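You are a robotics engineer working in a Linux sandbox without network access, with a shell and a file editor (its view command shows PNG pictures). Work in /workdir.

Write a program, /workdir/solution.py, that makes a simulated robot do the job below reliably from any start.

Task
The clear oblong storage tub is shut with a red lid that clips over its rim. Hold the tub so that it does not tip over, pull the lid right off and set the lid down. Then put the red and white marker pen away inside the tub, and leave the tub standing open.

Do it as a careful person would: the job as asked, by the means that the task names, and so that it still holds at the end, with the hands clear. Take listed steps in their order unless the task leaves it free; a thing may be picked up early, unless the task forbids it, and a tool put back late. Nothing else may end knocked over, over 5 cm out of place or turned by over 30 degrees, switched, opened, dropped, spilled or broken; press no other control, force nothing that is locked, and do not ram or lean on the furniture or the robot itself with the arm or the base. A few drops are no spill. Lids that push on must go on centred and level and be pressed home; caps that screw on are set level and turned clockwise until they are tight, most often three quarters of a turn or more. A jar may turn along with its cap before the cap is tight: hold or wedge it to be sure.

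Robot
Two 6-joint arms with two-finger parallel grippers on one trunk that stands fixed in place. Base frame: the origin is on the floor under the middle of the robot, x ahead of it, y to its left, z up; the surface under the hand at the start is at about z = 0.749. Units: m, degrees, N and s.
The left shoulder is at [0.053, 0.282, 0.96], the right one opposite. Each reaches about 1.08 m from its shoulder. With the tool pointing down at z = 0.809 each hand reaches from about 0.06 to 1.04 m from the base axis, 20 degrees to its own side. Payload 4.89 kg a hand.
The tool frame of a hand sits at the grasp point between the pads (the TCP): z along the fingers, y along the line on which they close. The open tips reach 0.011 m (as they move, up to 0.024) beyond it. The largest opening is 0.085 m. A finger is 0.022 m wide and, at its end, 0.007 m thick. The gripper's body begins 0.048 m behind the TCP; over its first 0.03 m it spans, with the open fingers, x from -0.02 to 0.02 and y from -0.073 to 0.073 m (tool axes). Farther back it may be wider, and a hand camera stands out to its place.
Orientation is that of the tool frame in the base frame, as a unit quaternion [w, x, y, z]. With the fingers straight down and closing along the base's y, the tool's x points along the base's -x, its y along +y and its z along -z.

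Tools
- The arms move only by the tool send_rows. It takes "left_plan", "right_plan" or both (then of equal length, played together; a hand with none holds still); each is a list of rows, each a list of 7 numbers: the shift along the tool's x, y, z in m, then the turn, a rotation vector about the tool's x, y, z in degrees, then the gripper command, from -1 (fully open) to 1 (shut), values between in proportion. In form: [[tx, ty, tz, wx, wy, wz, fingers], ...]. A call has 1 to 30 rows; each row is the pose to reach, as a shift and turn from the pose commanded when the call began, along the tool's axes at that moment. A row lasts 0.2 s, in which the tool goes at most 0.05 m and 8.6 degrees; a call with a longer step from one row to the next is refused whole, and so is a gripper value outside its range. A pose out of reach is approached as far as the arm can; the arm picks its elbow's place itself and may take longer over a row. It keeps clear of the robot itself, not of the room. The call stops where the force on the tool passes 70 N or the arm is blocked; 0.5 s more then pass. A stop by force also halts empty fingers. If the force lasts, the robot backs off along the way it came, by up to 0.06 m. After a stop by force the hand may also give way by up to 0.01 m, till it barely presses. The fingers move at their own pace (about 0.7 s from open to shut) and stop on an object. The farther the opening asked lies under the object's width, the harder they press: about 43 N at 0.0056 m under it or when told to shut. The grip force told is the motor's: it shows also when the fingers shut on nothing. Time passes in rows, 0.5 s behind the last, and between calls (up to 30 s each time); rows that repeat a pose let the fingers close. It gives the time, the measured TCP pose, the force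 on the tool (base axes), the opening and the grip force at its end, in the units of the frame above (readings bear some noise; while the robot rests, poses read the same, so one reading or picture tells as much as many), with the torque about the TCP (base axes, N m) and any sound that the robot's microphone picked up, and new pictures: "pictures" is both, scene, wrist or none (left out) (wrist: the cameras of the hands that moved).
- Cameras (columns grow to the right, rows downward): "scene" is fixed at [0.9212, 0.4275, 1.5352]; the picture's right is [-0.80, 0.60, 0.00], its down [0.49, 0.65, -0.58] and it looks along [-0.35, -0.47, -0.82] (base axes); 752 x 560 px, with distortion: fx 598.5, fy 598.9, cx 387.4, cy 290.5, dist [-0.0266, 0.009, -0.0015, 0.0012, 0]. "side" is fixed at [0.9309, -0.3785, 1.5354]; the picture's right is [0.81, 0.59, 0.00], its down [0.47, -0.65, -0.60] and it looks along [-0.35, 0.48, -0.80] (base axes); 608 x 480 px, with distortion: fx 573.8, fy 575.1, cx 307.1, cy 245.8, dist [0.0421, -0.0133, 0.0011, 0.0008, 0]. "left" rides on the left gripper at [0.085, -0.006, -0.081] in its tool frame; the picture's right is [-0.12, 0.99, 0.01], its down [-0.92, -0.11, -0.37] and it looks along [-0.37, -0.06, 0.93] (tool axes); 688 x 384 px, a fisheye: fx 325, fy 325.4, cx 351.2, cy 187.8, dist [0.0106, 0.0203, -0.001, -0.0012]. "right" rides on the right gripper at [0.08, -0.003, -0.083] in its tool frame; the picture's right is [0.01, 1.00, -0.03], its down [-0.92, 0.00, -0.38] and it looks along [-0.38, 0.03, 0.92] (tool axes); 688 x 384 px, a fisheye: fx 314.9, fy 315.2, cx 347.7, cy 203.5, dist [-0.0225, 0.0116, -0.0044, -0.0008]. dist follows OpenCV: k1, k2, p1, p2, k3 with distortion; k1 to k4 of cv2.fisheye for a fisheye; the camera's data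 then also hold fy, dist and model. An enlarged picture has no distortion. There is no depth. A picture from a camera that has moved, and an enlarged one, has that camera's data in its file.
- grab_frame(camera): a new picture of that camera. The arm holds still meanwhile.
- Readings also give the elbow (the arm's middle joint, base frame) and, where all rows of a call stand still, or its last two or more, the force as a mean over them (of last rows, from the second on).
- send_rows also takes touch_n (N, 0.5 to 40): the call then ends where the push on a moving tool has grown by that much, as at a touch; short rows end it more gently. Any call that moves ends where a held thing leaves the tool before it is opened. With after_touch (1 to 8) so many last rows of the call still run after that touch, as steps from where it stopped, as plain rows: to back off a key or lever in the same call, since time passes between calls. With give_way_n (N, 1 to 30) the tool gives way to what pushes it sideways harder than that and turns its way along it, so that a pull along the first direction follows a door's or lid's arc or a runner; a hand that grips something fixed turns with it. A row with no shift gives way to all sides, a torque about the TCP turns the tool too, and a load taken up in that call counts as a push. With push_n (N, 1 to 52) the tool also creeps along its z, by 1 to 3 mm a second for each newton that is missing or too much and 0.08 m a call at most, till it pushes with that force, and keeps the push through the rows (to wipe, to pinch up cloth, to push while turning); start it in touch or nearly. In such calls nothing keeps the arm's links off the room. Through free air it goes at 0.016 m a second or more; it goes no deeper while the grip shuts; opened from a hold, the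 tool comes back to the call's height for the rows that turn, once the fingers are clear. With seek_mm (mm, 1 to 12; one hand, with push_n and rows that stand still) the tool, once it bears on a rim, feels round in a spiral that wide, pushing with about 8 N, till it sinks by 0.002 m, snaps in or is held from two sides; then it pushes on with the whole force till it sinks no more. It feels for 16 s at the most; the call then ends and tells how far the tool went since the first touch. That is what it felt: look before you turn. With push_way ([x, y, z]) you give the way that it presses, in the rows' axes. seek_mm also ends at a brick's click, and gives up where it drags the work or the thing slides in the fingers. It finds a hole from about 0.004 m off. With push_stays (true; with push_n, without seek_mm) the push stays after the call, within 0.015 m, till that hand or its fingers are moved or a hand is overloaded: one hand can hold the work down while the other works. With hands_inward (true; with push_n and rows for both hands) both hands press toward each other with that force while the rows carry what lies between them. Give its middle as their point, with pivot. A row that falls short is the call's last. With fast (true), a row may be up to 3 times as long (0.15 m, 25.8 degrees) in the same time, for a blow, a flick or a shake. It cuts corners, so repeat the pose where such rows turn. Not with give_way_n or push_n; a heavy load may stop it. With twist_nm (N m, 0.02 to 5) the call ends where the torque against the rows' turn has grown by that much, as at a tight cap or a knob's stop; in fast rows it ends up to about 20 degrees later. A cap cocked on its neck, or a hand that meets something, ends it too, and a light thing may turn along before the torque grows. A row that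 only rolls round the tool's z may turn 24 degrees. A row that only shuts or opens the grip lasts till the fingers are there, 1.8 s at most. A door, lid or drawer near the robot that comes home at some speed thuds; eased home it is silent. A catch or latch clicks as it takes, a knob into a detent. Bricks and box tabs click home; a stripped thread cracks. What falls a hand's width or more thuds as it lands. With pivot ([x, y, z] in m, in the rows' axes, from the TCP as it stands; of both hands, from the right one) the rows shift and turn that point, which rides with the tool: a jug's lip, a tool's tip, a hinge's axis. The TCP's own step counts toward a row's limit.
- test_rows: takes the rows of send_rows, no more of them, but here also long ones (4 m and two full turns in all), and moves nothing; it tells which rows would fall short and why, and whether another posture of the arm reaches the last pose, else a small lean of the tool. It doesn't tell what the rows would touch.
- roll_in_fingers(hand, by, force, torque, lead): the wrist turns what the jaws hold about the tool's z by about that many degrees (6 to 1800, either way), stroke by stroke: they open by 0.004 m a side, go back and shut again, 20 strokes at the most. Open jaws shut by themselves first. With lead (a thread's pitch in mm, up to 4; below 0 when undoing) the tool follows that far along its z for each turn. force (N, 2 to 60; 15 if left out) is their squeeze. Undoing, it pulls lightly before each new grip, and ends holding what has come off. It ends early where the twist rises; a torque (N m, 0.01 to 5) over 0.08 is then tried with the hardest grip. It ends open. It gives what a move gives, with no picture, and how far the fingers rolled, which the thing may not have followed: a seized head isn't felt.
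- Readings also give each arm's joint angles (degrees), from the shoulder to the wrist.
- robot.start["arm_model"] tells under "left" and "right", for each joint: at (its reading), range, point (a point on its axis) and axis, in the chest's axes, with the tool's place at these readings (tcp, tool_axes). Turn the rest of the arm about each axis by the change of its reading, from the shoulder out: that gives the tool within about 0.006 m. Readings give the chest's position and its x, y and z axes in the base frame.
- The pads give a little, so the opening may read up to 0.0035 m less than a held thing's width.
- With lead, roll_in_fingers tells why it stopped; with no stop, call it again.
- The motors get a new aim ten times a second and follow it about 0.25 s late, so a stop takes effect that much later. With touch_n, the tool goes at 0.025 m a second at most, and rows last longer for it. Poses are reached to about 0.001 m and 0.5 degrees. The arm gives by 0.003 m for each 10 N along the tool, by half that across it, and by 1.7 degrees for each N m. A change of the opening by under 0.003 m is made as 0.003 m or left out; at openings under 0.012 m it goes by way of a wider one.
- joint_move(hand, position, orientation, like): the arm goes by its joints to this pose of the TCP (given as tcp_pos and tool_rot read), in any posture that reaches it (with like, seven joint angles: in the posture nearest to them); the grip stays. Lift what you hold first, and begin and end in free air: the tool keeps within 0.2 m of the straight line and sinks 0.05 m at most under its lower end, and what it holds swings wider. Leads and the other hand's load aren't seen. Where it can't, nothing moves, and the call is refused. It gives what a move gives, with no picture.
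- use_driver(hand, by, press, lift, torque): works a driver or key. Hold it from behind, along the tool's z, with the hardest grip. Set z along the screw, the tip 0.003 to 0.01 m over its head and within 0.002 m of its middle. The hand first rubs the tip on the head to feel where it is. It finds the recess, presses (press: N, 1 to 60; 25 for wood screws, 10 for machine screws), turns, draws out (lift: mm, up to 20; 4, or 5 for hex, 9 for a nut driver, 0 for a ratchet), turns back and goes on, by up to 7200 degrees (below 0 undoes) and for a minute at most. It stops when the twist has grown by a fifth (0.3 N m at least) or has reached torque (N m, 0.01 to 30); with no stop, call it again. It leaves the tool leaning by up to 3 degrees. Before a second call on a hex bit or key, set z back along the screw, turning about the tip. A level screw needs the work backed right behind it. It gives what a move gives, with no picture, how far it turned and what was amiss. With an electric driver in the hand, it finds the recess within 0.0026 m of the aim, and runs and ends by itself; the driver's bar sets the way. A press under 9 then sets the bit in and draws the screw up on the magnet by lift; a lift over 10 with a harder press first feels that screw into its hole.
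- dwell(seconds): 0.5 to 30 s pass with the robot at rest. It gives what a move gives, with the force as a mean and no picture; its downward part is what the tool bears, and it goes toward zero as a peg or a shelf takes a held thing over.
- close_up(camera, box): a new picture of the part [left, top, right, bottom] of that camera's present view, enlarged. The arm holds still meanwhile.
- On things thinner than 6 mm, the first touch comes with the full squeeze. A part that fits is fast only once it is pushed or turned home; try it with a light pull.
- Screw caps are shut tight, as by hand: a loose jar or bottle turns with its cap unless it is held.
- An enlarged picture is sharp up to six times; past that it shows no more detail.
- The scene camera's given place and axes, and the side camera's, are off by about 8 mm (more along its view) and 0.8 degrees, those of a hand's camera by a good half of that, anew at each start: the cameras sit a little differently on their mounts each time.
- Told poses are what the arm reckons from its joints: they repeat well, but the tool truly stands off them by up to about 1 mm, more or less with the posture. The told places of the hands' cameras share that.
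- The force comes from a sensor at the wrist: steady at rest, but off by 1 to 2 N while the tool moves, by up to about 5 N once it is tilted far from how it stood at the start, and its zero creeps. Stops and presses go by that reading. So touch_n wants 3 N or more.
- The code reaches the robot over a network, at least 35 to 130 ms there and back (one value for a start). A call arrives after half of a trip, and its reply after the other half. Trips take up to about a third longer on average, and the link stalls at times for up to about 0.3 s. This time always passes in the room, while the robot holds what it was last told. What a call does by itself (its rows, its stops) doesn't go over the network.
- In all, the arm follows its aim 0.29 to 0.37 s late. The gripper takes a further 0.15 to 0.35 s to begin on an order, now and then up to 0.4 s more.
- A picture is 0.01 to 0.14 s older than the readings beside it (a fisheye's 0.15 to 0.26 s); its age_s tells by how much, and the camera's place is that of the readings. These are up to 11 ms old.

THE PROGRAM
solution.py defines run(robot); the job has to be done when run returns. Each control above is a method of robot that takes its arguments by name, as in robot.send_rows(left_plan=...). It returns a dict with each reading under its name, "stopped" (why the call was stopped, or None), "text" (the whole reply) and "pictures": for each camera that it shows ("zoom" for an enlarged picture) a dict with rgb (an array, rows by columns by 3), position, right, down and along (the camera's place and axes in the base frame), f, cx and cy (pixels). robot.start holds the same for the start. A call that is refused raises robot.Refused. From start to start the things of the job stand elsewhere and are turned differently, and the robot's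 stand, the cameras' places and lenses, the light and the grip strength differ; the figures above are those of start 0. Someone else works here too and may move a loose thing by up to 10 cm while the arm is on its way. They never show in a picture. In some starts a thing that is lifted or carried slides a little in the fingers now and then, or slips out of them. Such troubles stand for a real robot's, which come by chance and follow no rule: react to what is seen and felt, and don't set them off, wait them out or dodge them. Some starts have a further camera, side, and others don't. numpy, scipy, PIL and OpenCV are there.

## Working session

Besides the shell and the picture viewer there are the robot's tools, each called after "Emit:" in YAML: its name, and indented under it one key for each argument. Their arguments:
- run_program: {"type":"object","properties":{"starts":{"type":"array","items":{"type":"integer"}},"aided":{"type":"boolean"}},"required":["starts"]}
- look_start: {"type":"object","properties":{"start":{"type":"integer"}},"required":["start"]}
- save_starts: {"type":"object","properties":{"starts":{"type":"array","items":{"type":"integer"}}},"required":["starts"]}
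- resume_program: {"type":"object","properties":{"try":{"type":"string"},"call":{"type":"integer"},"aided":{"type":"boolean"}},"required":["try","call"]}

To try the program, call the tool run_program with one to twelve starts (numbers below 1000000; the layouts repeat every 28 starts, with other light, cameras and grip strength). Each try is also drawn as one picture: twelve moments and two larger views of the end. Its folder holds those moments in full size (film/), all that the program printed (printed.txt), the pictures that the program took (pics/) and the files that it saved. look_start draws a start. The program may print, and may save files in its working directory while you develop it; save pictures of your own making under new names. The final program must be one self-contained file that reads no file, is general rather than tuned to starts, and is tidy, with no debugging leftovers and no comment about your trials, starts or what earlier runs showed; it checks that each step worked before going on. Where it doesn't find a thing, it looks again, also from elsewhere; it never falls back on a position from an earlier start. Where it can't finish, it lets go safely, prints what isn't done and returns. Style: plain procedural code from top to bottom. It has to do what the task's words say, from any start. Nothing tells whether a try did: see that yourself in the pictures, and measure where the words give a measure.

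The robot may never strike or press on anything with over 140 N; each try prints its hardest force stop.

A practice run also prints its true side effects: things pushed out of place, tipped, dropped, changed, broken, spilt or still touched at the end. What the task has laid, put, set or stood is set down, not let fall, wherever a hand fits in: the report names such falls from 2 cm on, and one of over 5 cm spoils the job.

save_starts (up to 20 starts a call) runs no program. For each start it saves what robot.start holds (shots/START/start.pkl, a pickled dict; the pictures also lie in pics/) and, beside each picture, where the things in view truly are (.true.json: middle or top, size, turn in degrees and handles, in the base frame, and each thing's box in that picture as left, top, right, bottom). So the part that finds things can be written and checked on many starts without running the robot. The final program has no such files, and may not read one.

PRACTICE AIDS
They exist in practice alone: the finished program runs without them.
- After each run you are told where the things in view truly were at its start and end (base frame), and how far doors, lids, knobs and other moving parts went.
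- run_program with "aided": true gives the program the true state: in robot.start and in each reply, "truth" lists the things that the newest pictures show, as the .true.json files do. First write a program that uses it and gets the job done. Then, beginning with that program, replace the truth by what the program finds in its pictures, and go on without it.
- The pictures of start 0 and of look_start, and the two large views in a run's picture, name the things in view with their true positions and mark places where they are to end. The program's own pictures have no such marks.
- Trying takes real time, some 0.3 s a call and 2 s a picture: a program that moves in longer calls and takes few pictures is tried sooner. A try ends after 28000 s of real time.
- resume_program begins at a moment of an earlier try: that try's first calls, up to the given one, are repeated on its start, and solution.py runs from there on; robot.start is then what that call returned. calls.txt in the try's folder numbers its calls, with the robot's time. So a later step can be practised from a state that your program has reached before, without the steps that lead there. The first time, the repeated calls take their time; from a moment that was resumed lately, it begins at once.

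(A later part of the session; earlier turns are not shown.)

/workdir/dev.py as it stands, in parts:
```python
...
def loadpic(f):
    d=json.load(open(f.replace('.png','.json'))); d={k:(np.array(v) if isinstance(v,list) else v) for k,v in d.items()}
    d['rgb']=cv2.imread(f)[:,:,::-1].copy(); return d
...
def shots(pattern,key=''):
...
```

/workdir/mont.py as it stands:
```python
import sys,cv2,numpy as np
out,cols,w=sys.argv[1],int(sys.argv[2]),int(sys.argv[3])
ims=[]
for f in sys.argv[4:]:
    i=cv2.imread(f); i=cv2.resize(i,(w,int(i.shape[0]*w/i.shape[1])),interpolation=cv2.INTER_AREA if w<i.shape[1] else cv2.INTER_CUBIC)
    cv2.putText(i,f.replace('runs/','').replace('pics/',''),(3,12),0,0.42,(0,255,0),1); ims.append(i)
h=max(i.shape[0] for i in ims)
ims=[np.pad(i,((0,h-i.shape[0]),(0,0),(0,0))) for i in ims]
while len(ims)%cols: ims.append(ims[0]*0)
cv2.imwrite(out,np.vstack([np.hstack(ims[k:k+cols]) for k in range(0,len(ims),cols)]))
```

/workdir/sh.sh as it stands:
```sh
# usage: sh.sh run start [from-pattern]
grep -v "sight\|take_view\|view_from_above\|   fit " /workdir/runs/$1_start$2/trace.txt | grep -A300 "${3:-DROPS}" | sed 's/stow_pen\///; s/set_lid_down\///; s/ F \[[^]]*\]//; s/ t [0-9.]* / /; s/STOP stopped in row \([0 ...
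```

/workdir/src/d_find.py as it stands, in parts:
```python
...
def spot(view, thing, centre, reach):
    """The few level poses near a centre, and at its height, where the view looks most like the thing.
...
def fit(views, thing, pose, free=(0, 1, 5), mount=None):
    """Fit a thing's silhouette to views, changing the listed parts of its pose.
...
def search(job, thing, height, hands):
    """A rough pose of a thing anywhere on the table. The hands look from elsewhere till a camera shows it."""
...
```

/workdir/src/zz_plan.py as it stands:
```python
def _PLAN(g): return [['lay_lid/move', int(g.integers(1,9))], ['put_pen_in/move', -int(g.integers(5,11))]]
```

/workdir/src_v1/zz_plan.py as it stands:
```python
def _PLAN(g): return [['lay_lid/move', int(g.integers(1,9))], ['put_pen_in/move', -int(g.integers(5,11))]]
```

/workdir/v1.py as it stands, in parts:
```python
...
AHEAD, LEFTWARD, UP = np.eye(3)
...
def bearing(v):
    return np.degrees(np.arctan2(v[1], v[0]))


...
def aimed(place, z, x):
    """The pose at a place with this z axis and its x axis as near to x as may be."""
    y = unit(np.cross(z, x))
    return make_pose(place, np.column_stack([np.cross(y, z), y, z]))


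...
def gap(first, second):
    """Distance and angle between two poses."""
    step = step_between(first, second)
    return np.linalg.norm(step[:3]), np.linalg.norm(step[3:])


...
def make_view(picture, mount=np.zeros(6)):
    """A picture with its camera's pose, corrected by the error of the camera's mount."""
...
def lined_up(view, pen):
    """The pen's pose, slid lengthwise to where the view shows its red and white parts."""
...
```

View /workdir/m0.png

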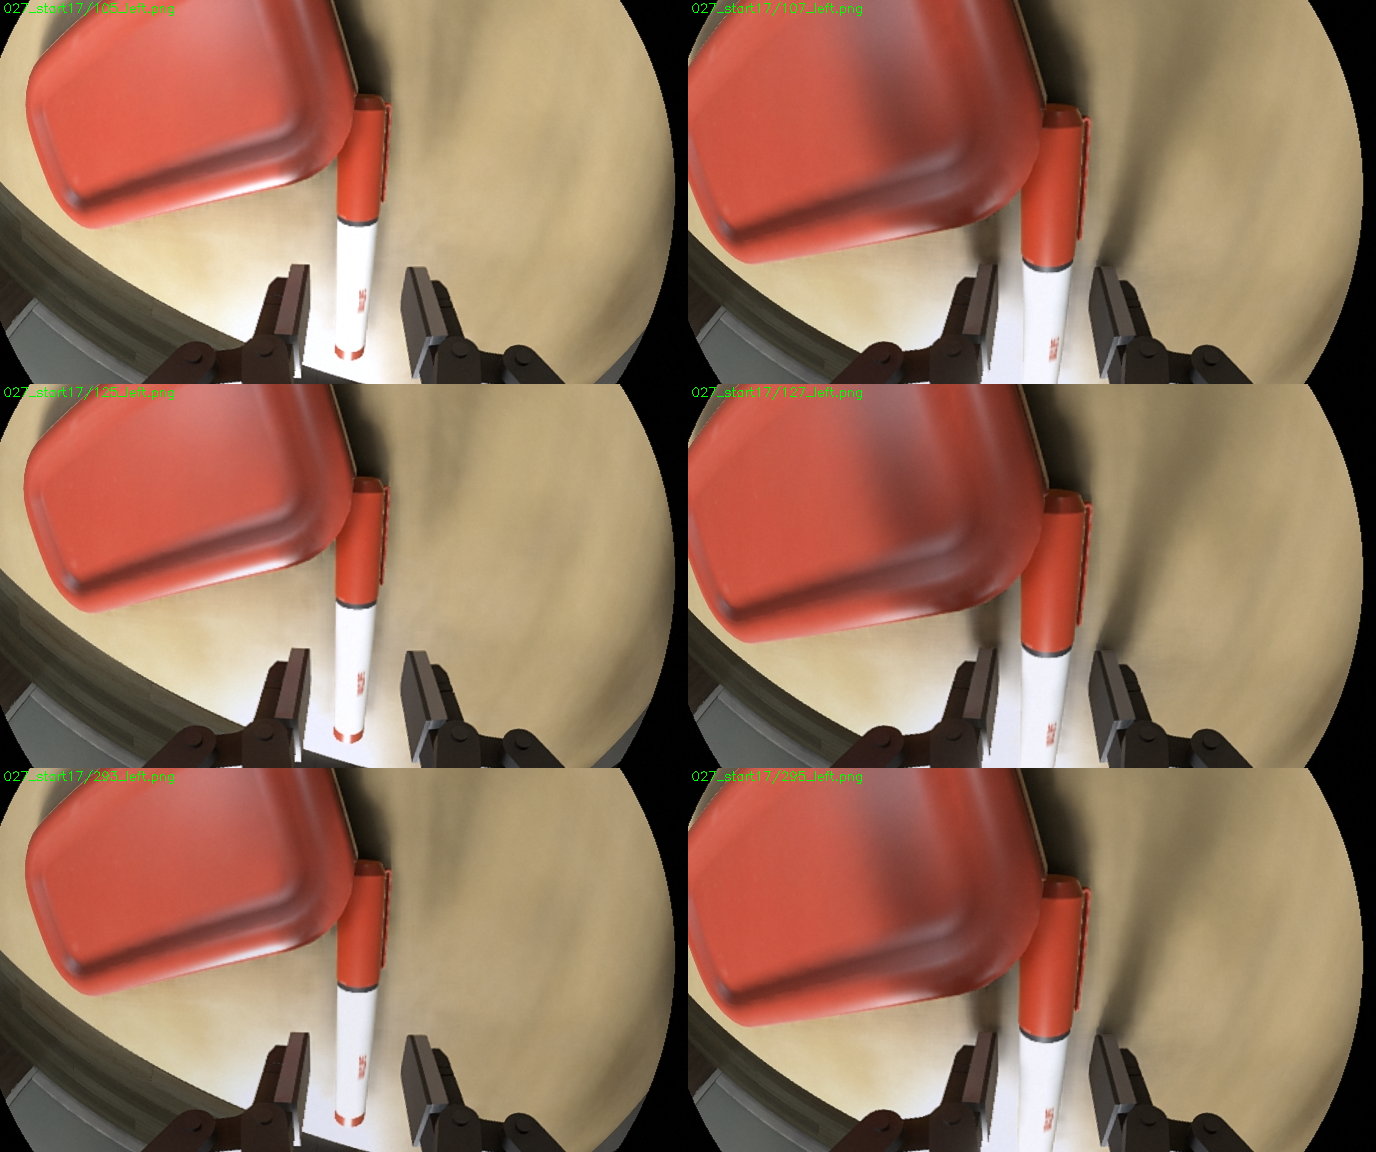

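```bash
cd /workdir && echo 'def _PLAN(g): return []' > src/zz_plan.py && cat src/*.py > solution.py && cat src/e_map.py src/b_arm.py
```

```text
# ---------------------------------------------------------------- the room on the table

def roughness(view, grid):
    """How fast hue and brightness change across a grid in the table's plane; NaN where it is not seen."""
    colour = np.log(read_pixels(cv2.GaussianBlur(view.colour, (0, 0), 1.0), project(view, grid)) + 20)
    colour -= 0.7 * colour.mean(-1, keepdims=True)
    return np.sqrt(sum((slope ** 2).sum(-1) for slope in np.gradient(colour, axis=(0, 1))))


def front_edge(grid, rough, tub):
    """The sharpest straight line in front of the tub, as a pose with x into the table."""
    own = to_own(tub, grid)
    near = np.linalg.norm(own, axis=-1) < 0.4
    sharp, seen = np.nansum(np.minimum(rough, 0.1), 0)[near], np.isfinite(rough).sum(0)[near]
    bins = np.arange(-0.3, -0.05, CELL)
    lines = []
    for angle in np.arange(-50, 50, 0.5):
        depth = own[near] @ heading(angle)
        means = np.histogram(depth, bins, weights=sharp)[0] / (np.histogram(depth, bins, weights=seen)[0] + 50)
        lines.append((means.max(), angle, bins[means.argmax()] + CELL / 2))
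    _, angle, depth = max(lines)
    return tub @ aimed(depth * heading(angle), UP, heading(angle))


def chart_table(views, tub, pen):
    """Find the table's edge, and the bare table as the smooth surface that the tub stands on.

    Tub and pen are left out of the chart; all else that is not seen to be bare counts as clutter.
    """
    grid = table_grid(tub[:3, 3], 0.7)
    rough = np.array([roughness(view, grid) for view in views])
    edge = front_edge(grid, rough, tub)
    depth = to_own(edge, grid)[..., 0]
    from_tub = beyond(tub, TUB_HALF, grid)
    bare = (depth < 0.03) | (from_tub < 0.04) | (beyond(pen, PEN_HALF, grid) < 0.02)
    for smooth in rough < 0.02:
        patches, count = ndimage.label(ndimage.binary_opening(smooth & (depth > 0.01) & (from_tub > 0.04)))
        along_edge = np.bincount(patches[(depth < 0.08) & (from_tub < 0.45)], minlength=count + 1)
        bare |= ndimage.binary_dilation((patches > 0) & (along_edge[patches] > 200), iterations=2)
    clumps, _ = ndimage.label(ndimage.binary_opening(~bare))
    area = (clumps > 0) * np.bincount(clumps.ravel())[clumps] * CELL ** 2
    from_any, from_big = (CELL * (ndimage.distance_transform_edt(area < least) -
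                                  ndimage.distance_transform_edt(area >= least)) for least in (0.025 ** 2, 0.055 ** 2))
    return SimpleNamespace(edge=edge, corner=grid[0, 0], from_any=from_any, from_big=from_big)


def charted(job, distances, points):
    """How far, seen from above, points lie from the clutter."""
    return np.nan_to_num(read_pixels(distances.T, (points - job.table.corner)[..., :2] / CELL), nan=0.5)


def depth_of(job, points):
    """How far behind the table's front edge points lie."""
    return to_own(job.table.edge, points)[..., 0]


def footprint(pose, half):
    return to_base(pose, spaced(rounded_oblong(half, half[1] / 2, 0), 30))


def followed(job, hand, poses, flip=1):
    """The steps of a way with the arm's posture at each, or None if the arm cannot follow it."""
    way = filled_in(poses, 0.04, 15)
    stances = [posture(job.arms[hand], pose, flip) for pose in way]
    if not all(stances) or np.abs(np.diff([stance.joints for stance in stances], axis=0)).max(initial=0) > 50:
        return None
    return list(zip(way, stances))


def arm_balls(steps):
    """Centres and radii of balls that cover hand, wrist and lower forearm at each step of a way."""
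    centres = [[*to_base(pose, HAND_BALLS[:, :3]), stance.wrist, stance.knuckle, stance.cuff,
                (3 * stance.cuff + stance.elbow) / 4] for pose, stance in steps]
    return np.concatenate(centres), np.tile([*HAND_BALLS[:, 3], *[JOINT_RADIUS] * 4], len(steps))


def from_block(pose, half, height, points):
    """How far points lie from an oblong block of this footprint and height."""
    return np.hypot(beyond(pose, half, points), np.maximum(np.abs(to_own(pose, points)[:, 2]) - height, 0))


def clearance(job, hand, poses, *obstacles):
    """The arm's least distance from the clutter and other obstacles along a way; -inf if it cannot go there.

    An obstacle is a function that tells how far points lie from it.
    """
    steps = followed(job, hand, poses)
    if steps is None:
        return -np.inf
    centres, radii = arm_balls(steps)
    heights = centres[:, 2] - job.tub[2, 3]
    from_clutter = np.maximum(charted(job, job.table.from_big, centres) - OVERHANG * heights, heights - CLUTTER_HEIGHT)
    return (np.array([from_clutter, *(obstacle(centres) for obstacle in obstacles)]) - radii).min()


def best_choice(choices, cost, room, what):
    """The choice with the most room for its cost. Room beyond AMPLE_ROOM counts for nothing."""
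    best, chosen = -np.inf, None
    for choice in sorted(choices, key=lambda choice: cost(*choice)):
        if AMPLE_ROOM - cost(*choice) <= best:
            break
        worth = min(room(*choice), AMPLE_ROOM) - cost(*choice)
        if worth > best:
            best, chosen = worth, choice
    if chosen is None:
        raise Setback(f"there is no way to {what}")
    return chosen


# ---------------------------------------------------------------- arms

def read_arm(start, hand):
    """Link lengths and joint limits of one arm."""
    model = start["arm_model"][hand]
    chest = np.array(start["chest axes"])
    points = start["chest position"] + np.array([*model["point"], model["tcp"]]) @ chest
    axes = np.array(model["axis"]) @ chest
    in_plane = points - np.outer(points @ axes[1], axes[1])
    return SimpleNamespace(
        base=points[0],
        offset=(points[5] - points[0]) @ axes[1],
        upper=np.linalg.norm(in_plane[3] - in_plane[1]),
        fore=np.linalg.norm(in_plane[4] - in_plane[3]),
        link=abs((points[7] - points[5]) @ axes[5]),
        tool=abs((points[7] - points[5]) @ axes[6]),
        limits=np.array(model["range"]))


def posture(arm, pose, flip=1):
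    """Joint angles and joint places for a tool pose, or None if it is out of easy reach.

    flip is 1 for the wrist as it hangs with the tool down, and -1 for the wrist turned over,
    which keeps the forearm above a tool that points outward.
    """
    side, x, z = np.sign(arm.offset), pose[:3, 0], pose[:3, 2]
    wrist = pose[:3, 3] - arm.tool * z
    away = wrist - arm.base
    if np.hypot(*away[:2]) < 1.5 * abs(arm.offset):
        return None
    pan = np.arctan2(away[1], away[0]) - np.arcsin(arm.offset / np.hypot(*away[:2]))
    ahead = heading(np.degrees(pan))
    across = np.cross(UP, ahead)
    link = flip * unit(np.cross(z, across))
    knuckle = wrist - arm.link * link
    cuff = knuckle - arm.offset * across
    out, rise = (cuff - arm.base) @ ahead, cuff[2] - arm.base[2]
    reach = np.hypot(out, rise)
    if not 0.15 < reach < arm.upper + arm.fore - 0.012:
        return None
    bend = np.arccos((reach ** 2 - arm.upper ** 2 - arm.fore ** 2) / (2 * arm.upper * arm.fore))
    lean = np.arctan2(out, rise) - np.arctan2(arm.fore * np.sin(bend), arm.upper + arm.fore * np.cos(bend))
    joints = np.degrees([side * pan, lean, 0, bend, lean + bend + np.arctan2(link[2], link @ ahead),
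                         flip * np.arccos(side * z @ across), side * np.arctan2(np.cross(x, link) @ z, -link @ x)])
    joints = arm.limits[:, 0] + (joints - arm.limits[:, 0]) % 360
    spare = np.minimum(joints - arm.limits[:, 0], arm.limits[:, 1] - joints)
    if np.delete(spare, 2).min() < 5:
        return None
    elbow = arm.base + arm.upper * (ahead * np.sin(lean) + UP * np.cos(lean))
    return SimpleNamespace(joints=joints, wrist=wrist, knuckle=knuckle, cuff=cuff, elbow=elbow)


def tool_pose(job, hand):
    axes = Rotation.from_quat(np.roll(job.now[hand + "_tool_rot"], -1)).as_matrix()
    return make_pose(job.now[hand + "_tcp_pos"], axes)


def opening(job, hand):
    return job.now[hand + "_width"]


def holds(job, hand):
    """Whether the jaws are shut on something."""
    return job.jaws[hand] == 0 and opening(job, hand) > 0.008


def move(job, hand, *poses, stride=0.035, swing=8.0, **options):
    """Go straight from pose to pose and come to rest. Tells whether the way was finished."""
    way = filled_in([tool_pose(job, hand), *poses], stride, swing)[1:] + [poses[-1]] * 2
    fingers = 1 - 2 * job.jaws[hand] / FULLY_OPEN
    while way:
        here = tool_pose(job, hand)
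        rows = [[*step_between(here, pose).tolist(), fingers] for pose in way[:30]]
        job.now = job.robot.send_rows(**{hand + "_plan": rows}, **options)
        job.popped |= "heard: pop" in job.now["text"]
        if job.now["stopped"]:
            return False
        way = way[30:]
    return True


def travel(job, hand, *poses, **options):
    """A move through free air, which has to arrive."""
    move(job, hand, *poses, **options)
    distance, angle = gap(tool_pose(job, hand), poses[-1])
    if distance > 0.015 or angle > 5:
        raise Setback(f"the {hand} hand did not get where it was sent")


def swing_to(job, hand, pose, flip=1):
    """Go by the joints to a pose in free air, in the given posture of the wrist."""
    goal = posture(job.arms[hand], pose, flip)
    if goal is None:
        raise Setback(f"a pose is out of the {hand} hand's reach")
    turn = np.roll(Rotation.from_matrix(pose[:3, :3]).as_quat(), 1)
    job.now = job.robot.joint_move(hand=hand, position=pose[:3, 3].tolist(), orientation=turn.tolist(),
                                   like=goal.joints.tolist())
    if job.now["stopped"]:
        raise Setback(f"the {hand} arm met something on its way")
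    job.now = job.robot.dwell(seconds=0.5)


def set_jaws(job, hand, width):
    job.jaws[hand] = width
    job.now = job.robot.send_rows(**{hand + "_plan": [[0, 0, 0, 0, 0, 0, 1 - 2 * width / FULLY_OPEN]] * 3})


def rest(job, hand):
    """Draw a hand back to hang in front of its shoulder."""
    swing_to(job, hand, aimed(job.arms[hand].base + [0.33, 0, 0.14], -UP, -AHEAD))
```

Emit:
run_program:
  starts: [17]
  aided: true

```text
start 17: the program ran to its end; ended at 219 s after 105 calls; force stops 0; side effects: none; picture: runs/028_start17/film.png
truly, at the start (base frame, m): trimmings tub middle [0.856, 0.075, 0.771], turned -53.0 degrees; marker pen middle [0.851, -0.132, 0.75], turned 20.0 degrees; small spray bottle trigger middle [0.777, -0.295, 0.921], turned to -0.0 degrees (shut 0.0, open 20.0); small spray bottle middle [0.797, -0.319, 0.853], turned -49.0 degrees; hand vacuum power button middle [0.487, -0.531, 0.893], slid to -0.0 (shut 0.0, open 0.002); box lid middle [0.891, -0.244, 0.833], turned -138.0 degrees; hand vacuum middle [0.559, -0.496, 0.817], turned -154.0 degrees
truly, at the end (base frame, m): trimmings tub middle [0.856, 0.075, 0.771], turned -54.0 degrees; marker pen middle [0.858, 0.075, 0.754], turned 126.0 degrees; hand vacuum power button middle [0.487, -0.531, 0.893], slid to -0.0 (shut 0.0, open 0.002); hand vacuum middle [0.559, -0.496, 0.817], turned -154.0 degrees; small spray bottle trigger middle [0.777, -0.295, 0.921], turned to -0.0 degrees (shut 0.0, open 20.0)
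truly, parts that move: small spray bottle trigger turns from 0 (shut) to 20 (open) degrees: -0 at the start, -0 to -0 on the way, -0 at the end; hand vacuum power button slides from 0 (shut) to 2 (open) mm: -0 at the start, -0 to -0 on the way, -0 at the end; kitchen scale tare button slides from 0 (shut) to 2 (open) mm: -0 at the start, -0 to -0 on the way, -0 at the end; top pedestal drawer slides from 0 (shut) to 455 (open) mm: 0 at the start, 0 to 0 on the way, 0 at the end; ink pad lid turns from 0 (shut) to 178 (open) degrees: -0 at the start, -0 to -0 on the way, -0 at the end
The lid lies on the table, and the pen is inside the open tub.
```

```bash
cd /workdir && sh sh.sh 028 17 "LOCATED lid" | head -70; grep "fit pen 1" runs/028_start17/trace.txt | cut -c1-150; grep " edge" runs/028_start17/trace.txt
```

```text
     fit pen 1 [ 0.8505 -0.1304  0.7499] yaw 19.8 pitch 0.0 share 0.93  | true [0.851, -0.132, 0.75] 20.0 tilt 0 z [0.741, 0.759]
     fit pen 1 [ 0.8502 -0.1309  0.7499] yaw 19.7 pitch 0.0 share 0.93  | true [0.851, -0.132, 0.75] 20.0 tilt 0 z [0.741, 0.759]
     fit pen 1 [ 0.536  -0.2428  0.7499] yaw -10.3 pitch 0.0 share 0.80  | true [0.535, -0.244, 0.75] -10.0 tilt 0 z [0.741, 0.759]
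     fit pen 1 [ 0.5361 -0.2427  0.7499] yaw -10.1 pitch 0.0 share 0.86  | true [0.535, -0.244, 0.75] -10.0 tilt 0 z [0.741, 0.759]
     edge [0.8031 0.1332 0.7409] yaw -48.0 pitch 0.0 tub depth 0.078
```

View /workdir/runs/028_start17/chart.png

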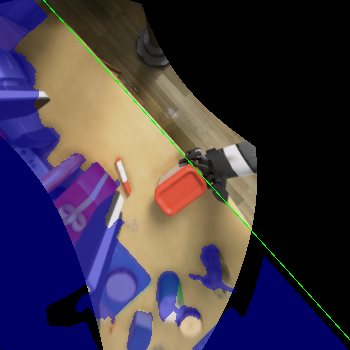

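```bash
cd /workdir && sh sh.sh 028 17 "CHOICE set" | head -70; cat src/g_lid.py | sed -n 90,161p
```

```text
     CHOICE set the lid down [0.28, 0.12, -30.0] room 0.022 0.4s
34 lay_lid/move r [0.6199, -0.155, 0.8016] w 0.0204  
35 lay_lid/move r [0.6197, -0.155, 0.7733] w 0.0204 TOUCH 17
36 withdraw_opener/unclamp/move r [0.6244, -0.1541, 0.7806] w 0.036  
37 withdraw_opener/unclamp/travel/move r [0.5859, -0.1626, 0.7799] w 0.036  
38 withdraw_opener/move r [0.5855, -0.1625, 0.921] w 0.036  
39 withdraw_opener/set_jaws r [0.5855, -0.1625, 0.921] w 0.0852  
40 withdraw_opener/look_down/swing_to r [0.5156, -0.0662, 1.0523] w 0.0852  
43 withdraw_opener/rest/swing_to r [0.3895, -0.42, 1.0997] w 0.0852  
45 release_tub/leave_tub/set_jaws l [0.8262, 0.1154, 0.7625] w 0.0852  
46 release_tub/leave_tub/travel/move l [0.7814, 0.1757, 0.7619] w 0.0852  
47 release_tub/leave_tub/travel/move l [0.7685, 0.1913, 0.9218] w 0.0852  
     LOCATED pen [ 0.8504 -0.131   0.7484] yaw 19.6 pitch 1.2 tilt 1 | true [0.851, -0.132, 0.75] 20.0 tilt 0 z [0.741, 0.759]
     CHOICE reach down to a loose thing ['left', 1.0, -40.0, 0.0, -0.05] room 0.023 0.5s
57 advance_pen/pinch_pen/hover_over/swing_to l [0.7034, -0.0913, 0.8878] w 0.0852  
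59 advance_pen/pinch_pen/hover_over/travel/move l [0.7662, -0.1602, 0.7965] w 0.0364  
     close [ 0.8495 -0.1314  0.7499] yaw 19.6 pitch -0.0 | true [0.851, -0.132, 0.75] 20.0 tilt 0 z [0.741, 0.759]
61 advance_pen/pinch_pen/reach_down/move l [0.7897, -0.1527, 0.7669] w 0.0364  
     close [ 0.8496 -0.1307  0.7499] yaw 19.8 pitch 0.0 | true [0.851, -0.132, 0.75] 20.0 tilt 0 z [0.741, 0.759]
63 advance_pen/pinch_pen/set_jaws l [0.7897, -0.1528, 0.767] w 0.0168  
     CHOICE fetch the pen [0.45, -30.0] room 0.006 0.7s
64 advance_pen/bring_pen_nearer/move l [0.602, -0.1494, 0.8025] w 0.0168  
65 advance_pen/bring_pen_nearer/move l [0.473, -0.2311, 0.8033] w 0.0168  
66 advance_pen/bring_pen_nearer/let_pen_go/move l [0.4728, -0.2317, 0.7678] w 0.0168  
67 advance_pen/bring_pen_nearer/let_pen_go/move l [0.4726, -0.2317, 0.7688] w 0.0236  
68 advance_pen/rise_open/move l [0.5065, -0.2686, 0.8915] w 0.0236  
69 advance_pen/rise_open/set_jaws l [0.5062, -0.269, 0.8916] w 0.0852  
     LOCATED pen [ 0.5358 -0.2426  0.7504] yaw -10.3 pitch 1.0 tilt 1 | true [0.535, -0.244, 0.75] -10.0 tilt 0 z [0.741, 0.759]
     CHOICE reach down to a loose thing ['left', 1.0, 0.0, 0.0, 0.0] room 0.077 0.0s
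79 advance_pen/pinch_pen/hover_over/swing_to l [0.5358, -0.242, 0.8847] w 0.0852  
81 advance_pen/pinch_pen/hover_over/travel/move l [0.536, -0.2428, 0.7954] w 0.0364  
     close [ 0.5358 -0.2426  0.7499] yaw -10.3 pitch 0.0 | true [0.535, -0.244, 0.75] -10.0 tilt 0 z [0.741, 0.759]
83 advance_pen/pinch_pen/reach_down/move l [0.5361, -0.2428, 0.7643] w 0.0364  
     close [ 0.536  -0.2428  0.7499] yaw -10.3 pitch 0.0 | true [0.535, -0.244, 0.75] -10.0 tilt 0 z [0.741, 0.759]
85 advance_pen/pinch_pen/set_jaws l [0.5359, -0.2428, 0.7651] w 0.0164  
     CHOICE bring the pen to the tub [-1.0, 0.0] room 0.085 0.1s
86 advance_pen/put_pen_in/move l [0.6038, -0.175, 0.8007] w 0.0164  
87 advance_pen/put_pen_in/move l [0.855, 0.0745, 0.8497] w 0.0164  
88 advance_pen/put_pen_in/move l [0.8563, 0.0747, 0.8487] w 0.0164  
     close [0.8562 0.0748 0.8335] yaw 126.8 pitch 0.0 | true [0.857, 0.075, 0.833] 126.0 tilt 0 z [0.824, 0.842]
90 advance_pen/put_pen_in/move l [0.856, 0.075, 0.8094] w 0.0164  
91 advance_pen/put_pen_in/let_pen_go/move l [0.856, 0.0748, 0.779] w 0.0164 TOUCH 20
92 advance_pen/put_pen_in/let_pen_go/move l [0.8562, 0.0749, 0.781] w 0.0232  
93 advance_pen/rise_open/move l [0.8705, 0.0594, 0.8909] w 0.0232  
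94 advance_pen/rise_open/set_jaws l [0.8704, 0.0594, 0.8909] w 0.0852  
     LOCATED pen [0.8559 0.075  0.7541] yaw 125.6 pitch -0.1 tilt 0 | true [0.858, 0.075, 0.754] 126.0 tilt 0 z [0.745, 0.763]
104 rest/swing_to l [0.3895, 0.4199, 1.0999] w 0.0852  
    clear = clamp_pose(job, job.tub @ shifted(np.eye(4), [0.01, -0.11 * job.side, 0.085]), 38)
    down = clamp_pose(job, shifted(lid, 0.004 * UP), 38)
    return [clear, shifted(down, 0.03 * UP), down, shifted(down, 0.15 * UP - 0.04 * level(down[:3, 2]))]


def plan_lid_spot(job, arm_room):
    """A pose for the lid on bare table, clear of edge, tub, pen and clutter, and with room for the arm."""
    edge, pen = job.table.edge, footprint(job.pen, PEN_HALF)

    def placed(aside, depth, turn):
        place = [depth, to_own(edge, job.tub[:3, 3])[1] - job.side * aside, LID_FLAPS]
        return edge @ aimed(place, UP, heading(job.side * turn))

    def room(*choice):
        lid = placed(*choice)
        rim = footprint(lid, LID_HALF)
        under_hand = shifted(lid, -0.11 * job.side * lid[:3, 1])
        least = min(depth_of(job, rim).min() - 0.01, charted(job, job.table.from_any, rim).min() - 0.005,
                    beyond(job.tub, TUB_HALF, rim).min() - 0.035, beyond(job.home, TUB_HALF, rim).min() - 0.035,
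                    beyond(lid, LID_HALF, pen).min() - 0.03, beyond(under_hand, (0.025, 0.07), pen).min() - 0.015)
        return min(least, arm_room(lid)) if least > -0.012 else -np.inf

    def cost(aside, depth, turn):
        in_pen_way = aside < job.side * (job.tub[:3, 3] - job.pen[:3, 3]) @ edge[:3, 1]
        return 0.02 * aside + 0.01 * abs(depth - 0.12) + 0.00004 * abs(turn) + 0.015 * in_pen_way

    return placed(*best_choice(product(np.arange(0.14, 0.65, 0.02), np.arange(0.07, 0.2, 0.01), range(-90, 31, 15)),
                               cost, room, "set the lid down"))


def lay_lid(job):
    """Carry the clamped lid to bare table and lower it. Tells whether it was felt to land on the table."""
    hand = job.opener
    pen = look(job, "pen", on_table(job, job.pen[:3, 3], PEN_RADIUS), 0.25)
    if pen is not None and gap(pen, job.pen)[0] > 0.035:
        job.pen = pen
    centres, radii = arm_balls(followed(job, job.holder, holder_way(job.tub)[-1:], job.flip))

    def arm_room(lid):
        return clearance(job, hand, lay_way(job, lid), lambda points: (cdist(points, centres) - radii).min(1))

    clear, low, down, _ = lay_way(job, plan_lid_spot(job, arm_room))
    if move(job, hand, clear, low, stride=0.015, swing=5) and holds(job, hand):
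        move(job, hand, shifted(down, -0.012 * UP), stride=0.002, touch_n=4)
    job.lid = tool_pose(job, hand) @ np.linalg.inv(clamp_pose(job, np.eye(4), 38))
    return holds(job, hand) and gap(tool_pose(job, hand), down)[0] < 0.009


def withdraw_opener(job):
    """Take the opener up over the table's edge, and then back to its shoulder. Returns its view from above."""
    hand, inward = job.opener, job.table.edge[:3, 0]
    unclamp(job)
    here = tool_pose(job, hand)
    move(job, hand, make_pose(on_table(job, here[:3, 3], 0.18), here[:3, :3]))
    set_jaws(job, hand, FULLY_OPEN)
    place = on_table(job, job.lid[:3, 3] - depth_of(job, job.lid[:3, 3]) * inward, 0)
    view = look_down(job, hand, place, 0.42, level(place - job.arms[hand].base) + inward)
    rest(job, hand)
    return view


def set_lid_down(job):
    """Lay the lid on the table and let go of the tub. A lid that has gone astray is seen to by the holder."""
    landed = holds(job, job.opener) and lay_lid(job)
    _, lid = sight(withdraw_opener(job), "lid", on_table(job, job.lid[:3, 3], LID_FLAPS), 0.03)
    release_tub(job)
    if landed and lid is not None:
        job.lid = lid
    else:
        settle_lid(job)
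```

```bash
cd /workdir && d=runs/027_start17/pics; e=runs/028_start17/pics; ls $e | grep png | tr '\n' ' '; python mont.py m0.png 2 688 $d/077_left.png $d/080_left.png $d/096_left.png $d/100_left.png
```

```text
000_left.png 000_right.png 000_scene.png 000_side.png 001_scene.png 002_scene.png 008_left.png 012_left.png 015_left.png 021_left.png 023_left.png 026_left.png 031_right.png 041_scene.png 042_side.png 055_right.png 065_left.png 068_left.png 072_left.png 077_left.png 080_left.png 093_left.png 097_left.png 100_left.png 105_left.png 107_left.png 114_left.png 123_left.png 127_left.png 130_left.png 
```

View /workdir/m0.png

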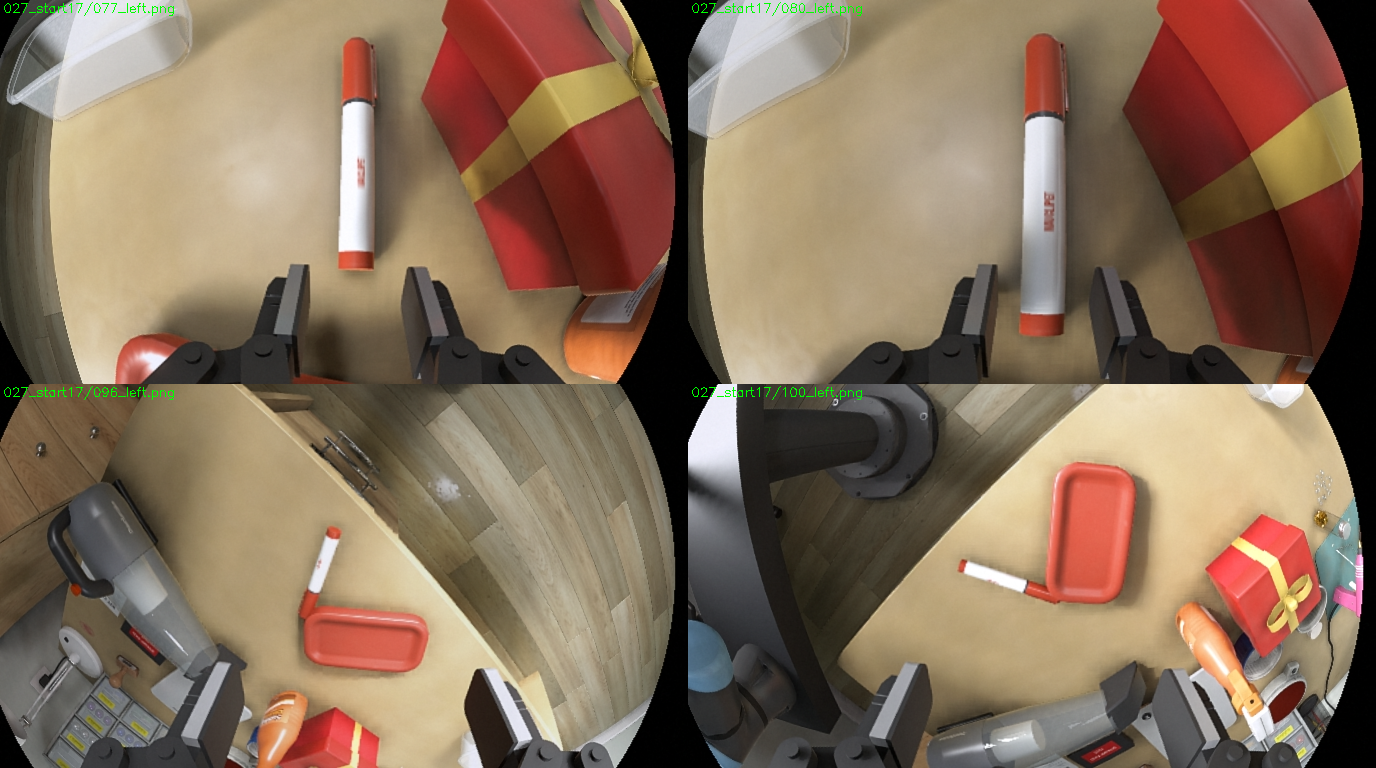

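```bash
cd /workdir && cat > t6.py <<'E'
import glob,re,numpy as np
rows=[]
for f in sorted(glob.glob('runs/*/trace.txt')):
    for l in open(f):
        m=re.search(r'fit pen 1 \[([^\]]*)\] yaw (\S+) pitch \S+ share (\S+) .*true \[([^\]]*)\] (\S+)',l)
        if m:
            p=np.array(m[1].split(),float); t=np.array(m[4].split(','),float)
            rows.append((float(m[3]),round(np.linalg.norm((p-t)[:2])*1000,1),f.split('/')[1]))
rows.sort(); print(len(rows))
for r in rows:
    if r[0]<0.7 or r[1]>5: print(r)
E
python t6.py; cat > t7.py <<'E'
from dev import *
ss=list(shots('028_start17')); mount=pickle.load(open('runs/028_start17/log.pkl','rb'))[-1][5]
d='runs/027_start17/pics/'
V=lambda n: make_view(loadpic(d+f'{n:03d}_left.png'),mount)
vs=[V(96),V(100)]
g=spot(vs[1],'pen',np.array([0.55,-0.24,0.75]),0.2)[0][1]
pen,_,s=fit(vs,'pen',g,(0,1,2,4,5)); print(pen[:3,3],bearing(pen[:3,0]),s)
pen=aimed(np.r_[pen[:2,3],0.7499],UP,pen[:3,0])
for n in (105,107,125,127,144,146,163,165,219,222,293,295):
    v=V(n); l=lined_up(v,pen); p,_,s=fit([v],'pen',l); print(n,round(gap(l,pen)[0],4),np.round(gap(p,pen),4),round(s,2))
E
python t7.py
```

```text
266
(0.0, np.float64(90.2), '023_start37')
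(0.03, np.float64(154.0), '021_start34')
(0.07, np.float64(165.7), '015_start2')
(0.1, np.float64(98.7), '022_start56')
(0.11, np.float64(91.6), '022_start39')
(0.19, np.float64(64.4), '024_start56')
(0.22, np.float64(35.6), '016_start9')
(0.23, np.float64(32.0), '016_start4')
(0.26, np.float64(15.4), '016_start9')
(0.27, np.float64(31.5), '016_start9')
(0.27, np.float64(45.9), '022_start57')
(0.27, np.float64(52.4), '016_start9')
(0.29, np.float64(16.0), '016_start4')
(0.29, np.float64(43.5), '016_start9')
(0.32, np.float64(39.6), '016_start4')
(0.32, np.float64(130.6), '016_start9')
(0.33, np.float64(37.5), '016_start4')
(0.34, np.float64(39.5), '016_start4')
(0.34, np.float64(91.5), '016_start4')
(0.34, np.float64(109.3), '016_start1')
(0.36, np.float64(37.2), '016_start1')
(0.36, np.float64(48.0), '016_start9')
(0.36, np.float64(61.9), '016_start4')
(0.37, np.float64(30.3), '016_start4')
(0.38, np.float64(26.5), '016_start9')
(0.38, np.float64(28.7), '016_start4')
(0.39, np.float64(39.0), '016_start9')
(0.39, np.float64(39.7), '016_start1')
(0.39, np.float64(39.7), '016_start4')
(0.41, np.float64(19.7), '016_start4')
(0.41, np.float64(47.9), '016_start1')
(0.41, np.float64(47.9), '016_start1')
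(0.42, np.float64(21.8), '016_start9')
(0.42, np.float64(28.3), '016_start4')
(0.42, np.float64(38.3), '016_start4')
(0.43, np.float64(29.1), '016_start1')
(0.43, np.float64(35.0), '016_start9')
(0.44, np.float64(3.0), '021_start34')
(0.44, np.float64(9.2), '016_start1')
(0.44, np.float64(30.1), '016_start4')
(0.45, np.float64(40.9), '016_start1')
(0.46, np.float64(21.5), '016_start4')
(0.46, np.float64(23.6), '016_start1')
(0.46, np.float64(30.5), '016_start1')
(0.47, np.float64(5.4), '016_start4')
(0.47, np.float64(14.6), '016_start9')
(0.47, np.float64(15.6), '016_start1')
(0.47, np.float64(40.1), '016_start4')
(0.48, np.float64(5.5), '016_start1')
(0.48, np.float64(9.4), '016_start4')
(0.49, np.float64(7.5), '016_start4')
(0.49, np.float64(9.2), '016_start1')
(0.49, np.float64(16.6), '016_start1')
(0.49, np.float64(19.9), '016_start4')
(0.49, np.float64(37.1), '016_start1')
(0.49, np.float64(38.8), '016_start9')
(0.5, np.float64(3.3), '021_start34')
(0.5, np.float64(4.0), '016_start4')
(0.51, np.float64(20.1), '016_start1')
(0.53, np.float64(22.9), '016_start4')
(0.54, np.float64(9.1), '016_start1')
(0.54, np.float64(31.3), '016_start1')
(0.55, np.float64(39.9), '016_start9')
(0.56, np.float64(13.0), '016_start1')
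(0.56, np.float64(13.2), '016_start4')
(0.57, np.float64(5.7), '016_start1')
(0.57, np.float64(13.0), '016_start1')
(0.57, np.float64(14.1), '016_start9')
(0.6, np.float64(23.5), '016_start1')
(0.61, np.float64(1.2), '016_start1')
(0.61, np.float64(4.5), '016_start1')
(0.61, np.float64(8.1), '016_start9')
(0.61, np.float64(15.0), '016_start4')
(0.62, np.float64(2.1), '021_start34')
(0.62, np.float64(28.2), '016_start9')
(0.63, np.float64(2.1), '021_start34')
(0.63, np.float64(20.3), '016_start9')
(0.64, np.float64(1.4), '015_start2')
(0.64, np.float64(1.6), '016_start4')
(0.65, np.float64(4.0), '016_start9')
(0.65, np.float64(5.7), '016_start1')
(0.65, np.float64(15.5), '016_start1')
(0.65, np.float64(40.8), '016_start9')
(0.66, np.float64(2.2), '016_start9')
(0.66, np.float64(6.6), '016_start1')
(0.66, np.float64(15.5), '016_start9')
(0.67, np.float64(1.6), '016_start4')
(0.68, np.float64(3.1), '016_start4')
(0.68, np.float64(5.1), '016_start4')
(0.68, np.float64(6.8), '016_start4')
(0.68, np.float64(14.9), '016_start9')
(0.69, np.float64(19.1), '016_start9')
(0.71, np.float64(8.5), '016_start1')
(0.71, np.float64(30.9), '016_start9')
(0.73, np.float64(7.7), '016_start9')
(0.74, np.float64(6.0), '016_start1')
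(0.77, np.float64(5.3), '023_start61')
(0.77, np.float64(14.5), '016_start9')
(0.77, np.float64(15.2), '016_start9')
(0.78, np.float64(23.9), '016_start9')
(0.85, np.float64(17.4), '016_start9')
(0.86, np.float64(5.2), '024_start88')
(0.87, np.float64(6.4), '023_start59')
(0.89, np.float64(8.9), '016_start9')
(0.93, np.float64(5.3), '023_start59')
(0.95, np.float64(5.2), '024_start88')
[ 0.5342 -0.2487  0.7506] -21.44161065763331 0.85
105 0.0 [0.0005 0.9575] 0.49
107 0.0 [0.0002 1.2495] 0.37
125 0.0 [0.0005 0.2636] 0.48
127 0.0 [0.0003 1.2119] 0.37
144 0.0 [0.0005 0.273 ] 0.48
146 0.0 [0.0007 1.2349] 0.33
163 0.0 [0.0003 0.3378] 0.49
165 0.001 [0.0008 1.1486] 0.33
219 0.0 [0.0005 0.3274] 0.47
222 0.0 [0.0004 1.2247] 0.34
293 0.0 [0.0004 0.0973] 0.45
295 0.0 [0.0006 1.2724] 0.4
```

```bash
cd /workdir && for f in runs/02*/trace.txt; do grep -A12 "CHOICE reach down to a loose thing \['[a-z]*', -1" $f | grep "CHOICE reach\|fit pen 1" | sed "s|^ *|$(basename $(dirname $f)) |; s/reach down to a loose thing//; s/tilt.*//" | cut -c1-135; done | head -50; grep -h -B6 "fit pen 1.*share 0.27" runs/022_start57/trace.txt | cut -c1-150; grep -h -B6 "fit pen 1.*share 0.19" runs/024_start56/trace.txt | cut -c1-150; grep -h "CHOICE fetch" runs/*/trace.txt
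```

```text
023_start60 CHOICE  ['left', -1.0, 0.0, 0.0, 0.0] room 0.026 0.0s
023_start60 fit pen 1 [ 0.7539 -0.0959  0.758 ] yaw 4.4 pitch 0.0 share 0.88  | true [0.754, -0.098, 0.758] 5.0 
023_start60 fit pen 1 [ 0.7542 -0.0956  0.758 ] yaw 4.4 pitch 0.0 share 0.88  | true [0.754, -0.098, 0.758] 5.0 
024_start56 CHOICE  ['left', -1.0, 5.0, 10.0, 0.0] room 0.022 0.1s
024_start56 CHOICE  ['left', -1.0, 5.0, 10.0, 0.0] room 0.022 0.1s
024_start56 fit pen 1 [ 0.7665 -0.1441  0.7583] yaw 29.3 pitch 0.0 share 0.19  | true [0.726, -0.094, 0.759] 37.0 
024_start88 CHOICE  ['left', -1.0, 0.0, 0.0, 0.0] room 0.022 0.0s
024_start88 fit pen 1 [ 0.7503 -0.0943  0.7621] yaw 4.5 pitch 0.0 share 0.86  | true [0.754, -0.098, 0.758] 5.0 
024_start88 fit pen 1 [ 0.7505 -0.0942  0.7614] yaw 4.6 pitch 0.0 share 0.95  | true [0.754, -0.098, 0.758] 5.0 
024_start88 CHOICE  ['left', -1.0, 0.0, 0.0, 0.0] room 0.024 0.0s
024_start88 fit pen 1 [ 0.8013 -0.0214  0.7579] yaw -56.6 pitch 0.0 share 0.78  | true [0.8, -0.023, 0.758] -56.0 
024_start88 fit pen 1 [ 0.8013 -0.0211  0.7579] yaw -56.4 pitch 0.0 share 0.98  | true [0.8, -0.023, 0.758] -56.0 
025_start68 CHOICE  ['left', -1.0, 0.0, 0.0, 0.0] room 0.046 0.0s
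025_start68 fit pen 1 [ 0.3973 -0.3003  0.7687] yaw -157.2 pitch 0.0 share 0.84  | true [0.398, -0.299, 0.769] -157.0 
025_start68 fit pen 1 [ 0.3967 -0.3006  0.7687] yaw -157.2 pitch 0.0 share 0.87  | true [0.398, -0.299, 0.769] -157.0 
025_start68 CHOICE  ['left', -1.0, 0.0, 0.0, 0.0] room 0.051 0.0s
025_start68 fit pen 1 [0.7995 0.1575 0.7687] yaw -43.2 pitch 0.0 share 0.82  | true [0.798, 0.157, 0.769] -43.0 
025_start68 fit pen 1 [0.7991 0.158  0.7687] yaw -43.2 pitch 0.0 share 0.82  | true [0.798, 0.157, 0.769] -43.0 
     LOCATED pen [ 0.646  -0.1592  0.7649] yaw -142.0 pitch 1.3 tilt 1 | true [0.646, -0.158, 0.764] -141.0 tilt 0 z [0.755, 0.773]
     CHOICE reach down to a loose thing [-1  0  0] room 0.019 0.0s
90 stow_pen/pick_pen_up/hover_over/swing_to l t 177.5 [0.6489, -0.1621, 0.8989] F [0.1, 0.2, -0.1] w 0.0853  
92 stow_pen/pick_pen_up/hover_over/travel/move l t 180.6 [0.6456, -0.1595, 0.8395] F [0.3, 0.3, 0.0] w 0.036  
93 stow_pen/pick_pen_up/pen_lies_still/take_view left
     close [ 0.5671 -0.2208  0.7641] yaw -142.0 pitch 0.0 | true [0.553, -0.197, 0.764] -144.0 tilt 0 z [0.755, 0.773]
     fit pen 1 [ 0.5568 -0.2427  0.7641] yaw -140.4 pitch 0.0 share 0.27  | true [0.553, -0.197, 0.764] -144.0 tilt 0 z [0.755, 0.773]
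would be ('left', -1, 5, 10, 0)
     CHOICE reach down to a loose thing ['left', -1.0, 5.0, 10.0, 0.0] room 0.022 0.1s
57 stow_pen/advance_pen/pinch_pen/hover_over/swing_to l t 112.0 [0.6262, -0.0867, 0.8976] F [-0.3, 0.4, 0.2] w 0.0851  
59 stow_pen/advance_pen/pinch_pen/hover_over/travel/move l t 116.2 [0.7046, -0.1666, 0.8067] F [-0.3, 0.0, 0.0] w 0.0361  
60 stow_pen/advance_pen/pinch_pen/pen_lies_still/take_view left
     close [ 0.7568 -0.1457  0.7583] yaw 30.9 pitch -0.0 | true [0.726, -0.094, 0.759] 37.0 tilt 36 z [0.745, 0.772]
     fit pen 1 [ 0.7665 -0.1441  0.7583] yaw 29.3 pitch 0.0 share 0.19  | true [0.726, -0.094, 0.759] 37.0 tilt 36 z [0.745, 0.772]
     CHOICE fetch the pen [0.12, 60.0] room 0.023 0.0s
     CHOICE fetch the pen [0.39, 30.0] room 0.034 0.5s
     CHOICE fetch the pen [0.18, 0.0] room 0.036 0.1s
     CHOICE fetch the pen [0.18, -30.0] room 0.029 0.2s
     CHOICE fetch the pen [0.18, 0.0] room 0.031 0.1s
     CHOICE fetch the pen [0.18, 30.0] room 0.022 0.2s
     CHOICE fetch the pen [0.18, -60.0] room 0.021 0.2s
     CHOICE fetch the pen [0.12, -60.0] room 0.020 0.0s
     CHOICE fetch the pen [0.36, 0.0] room 0.045 0.3s
     CHOICE fetch the pen [0.45, -30.0] room 0.006 0.7s
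```

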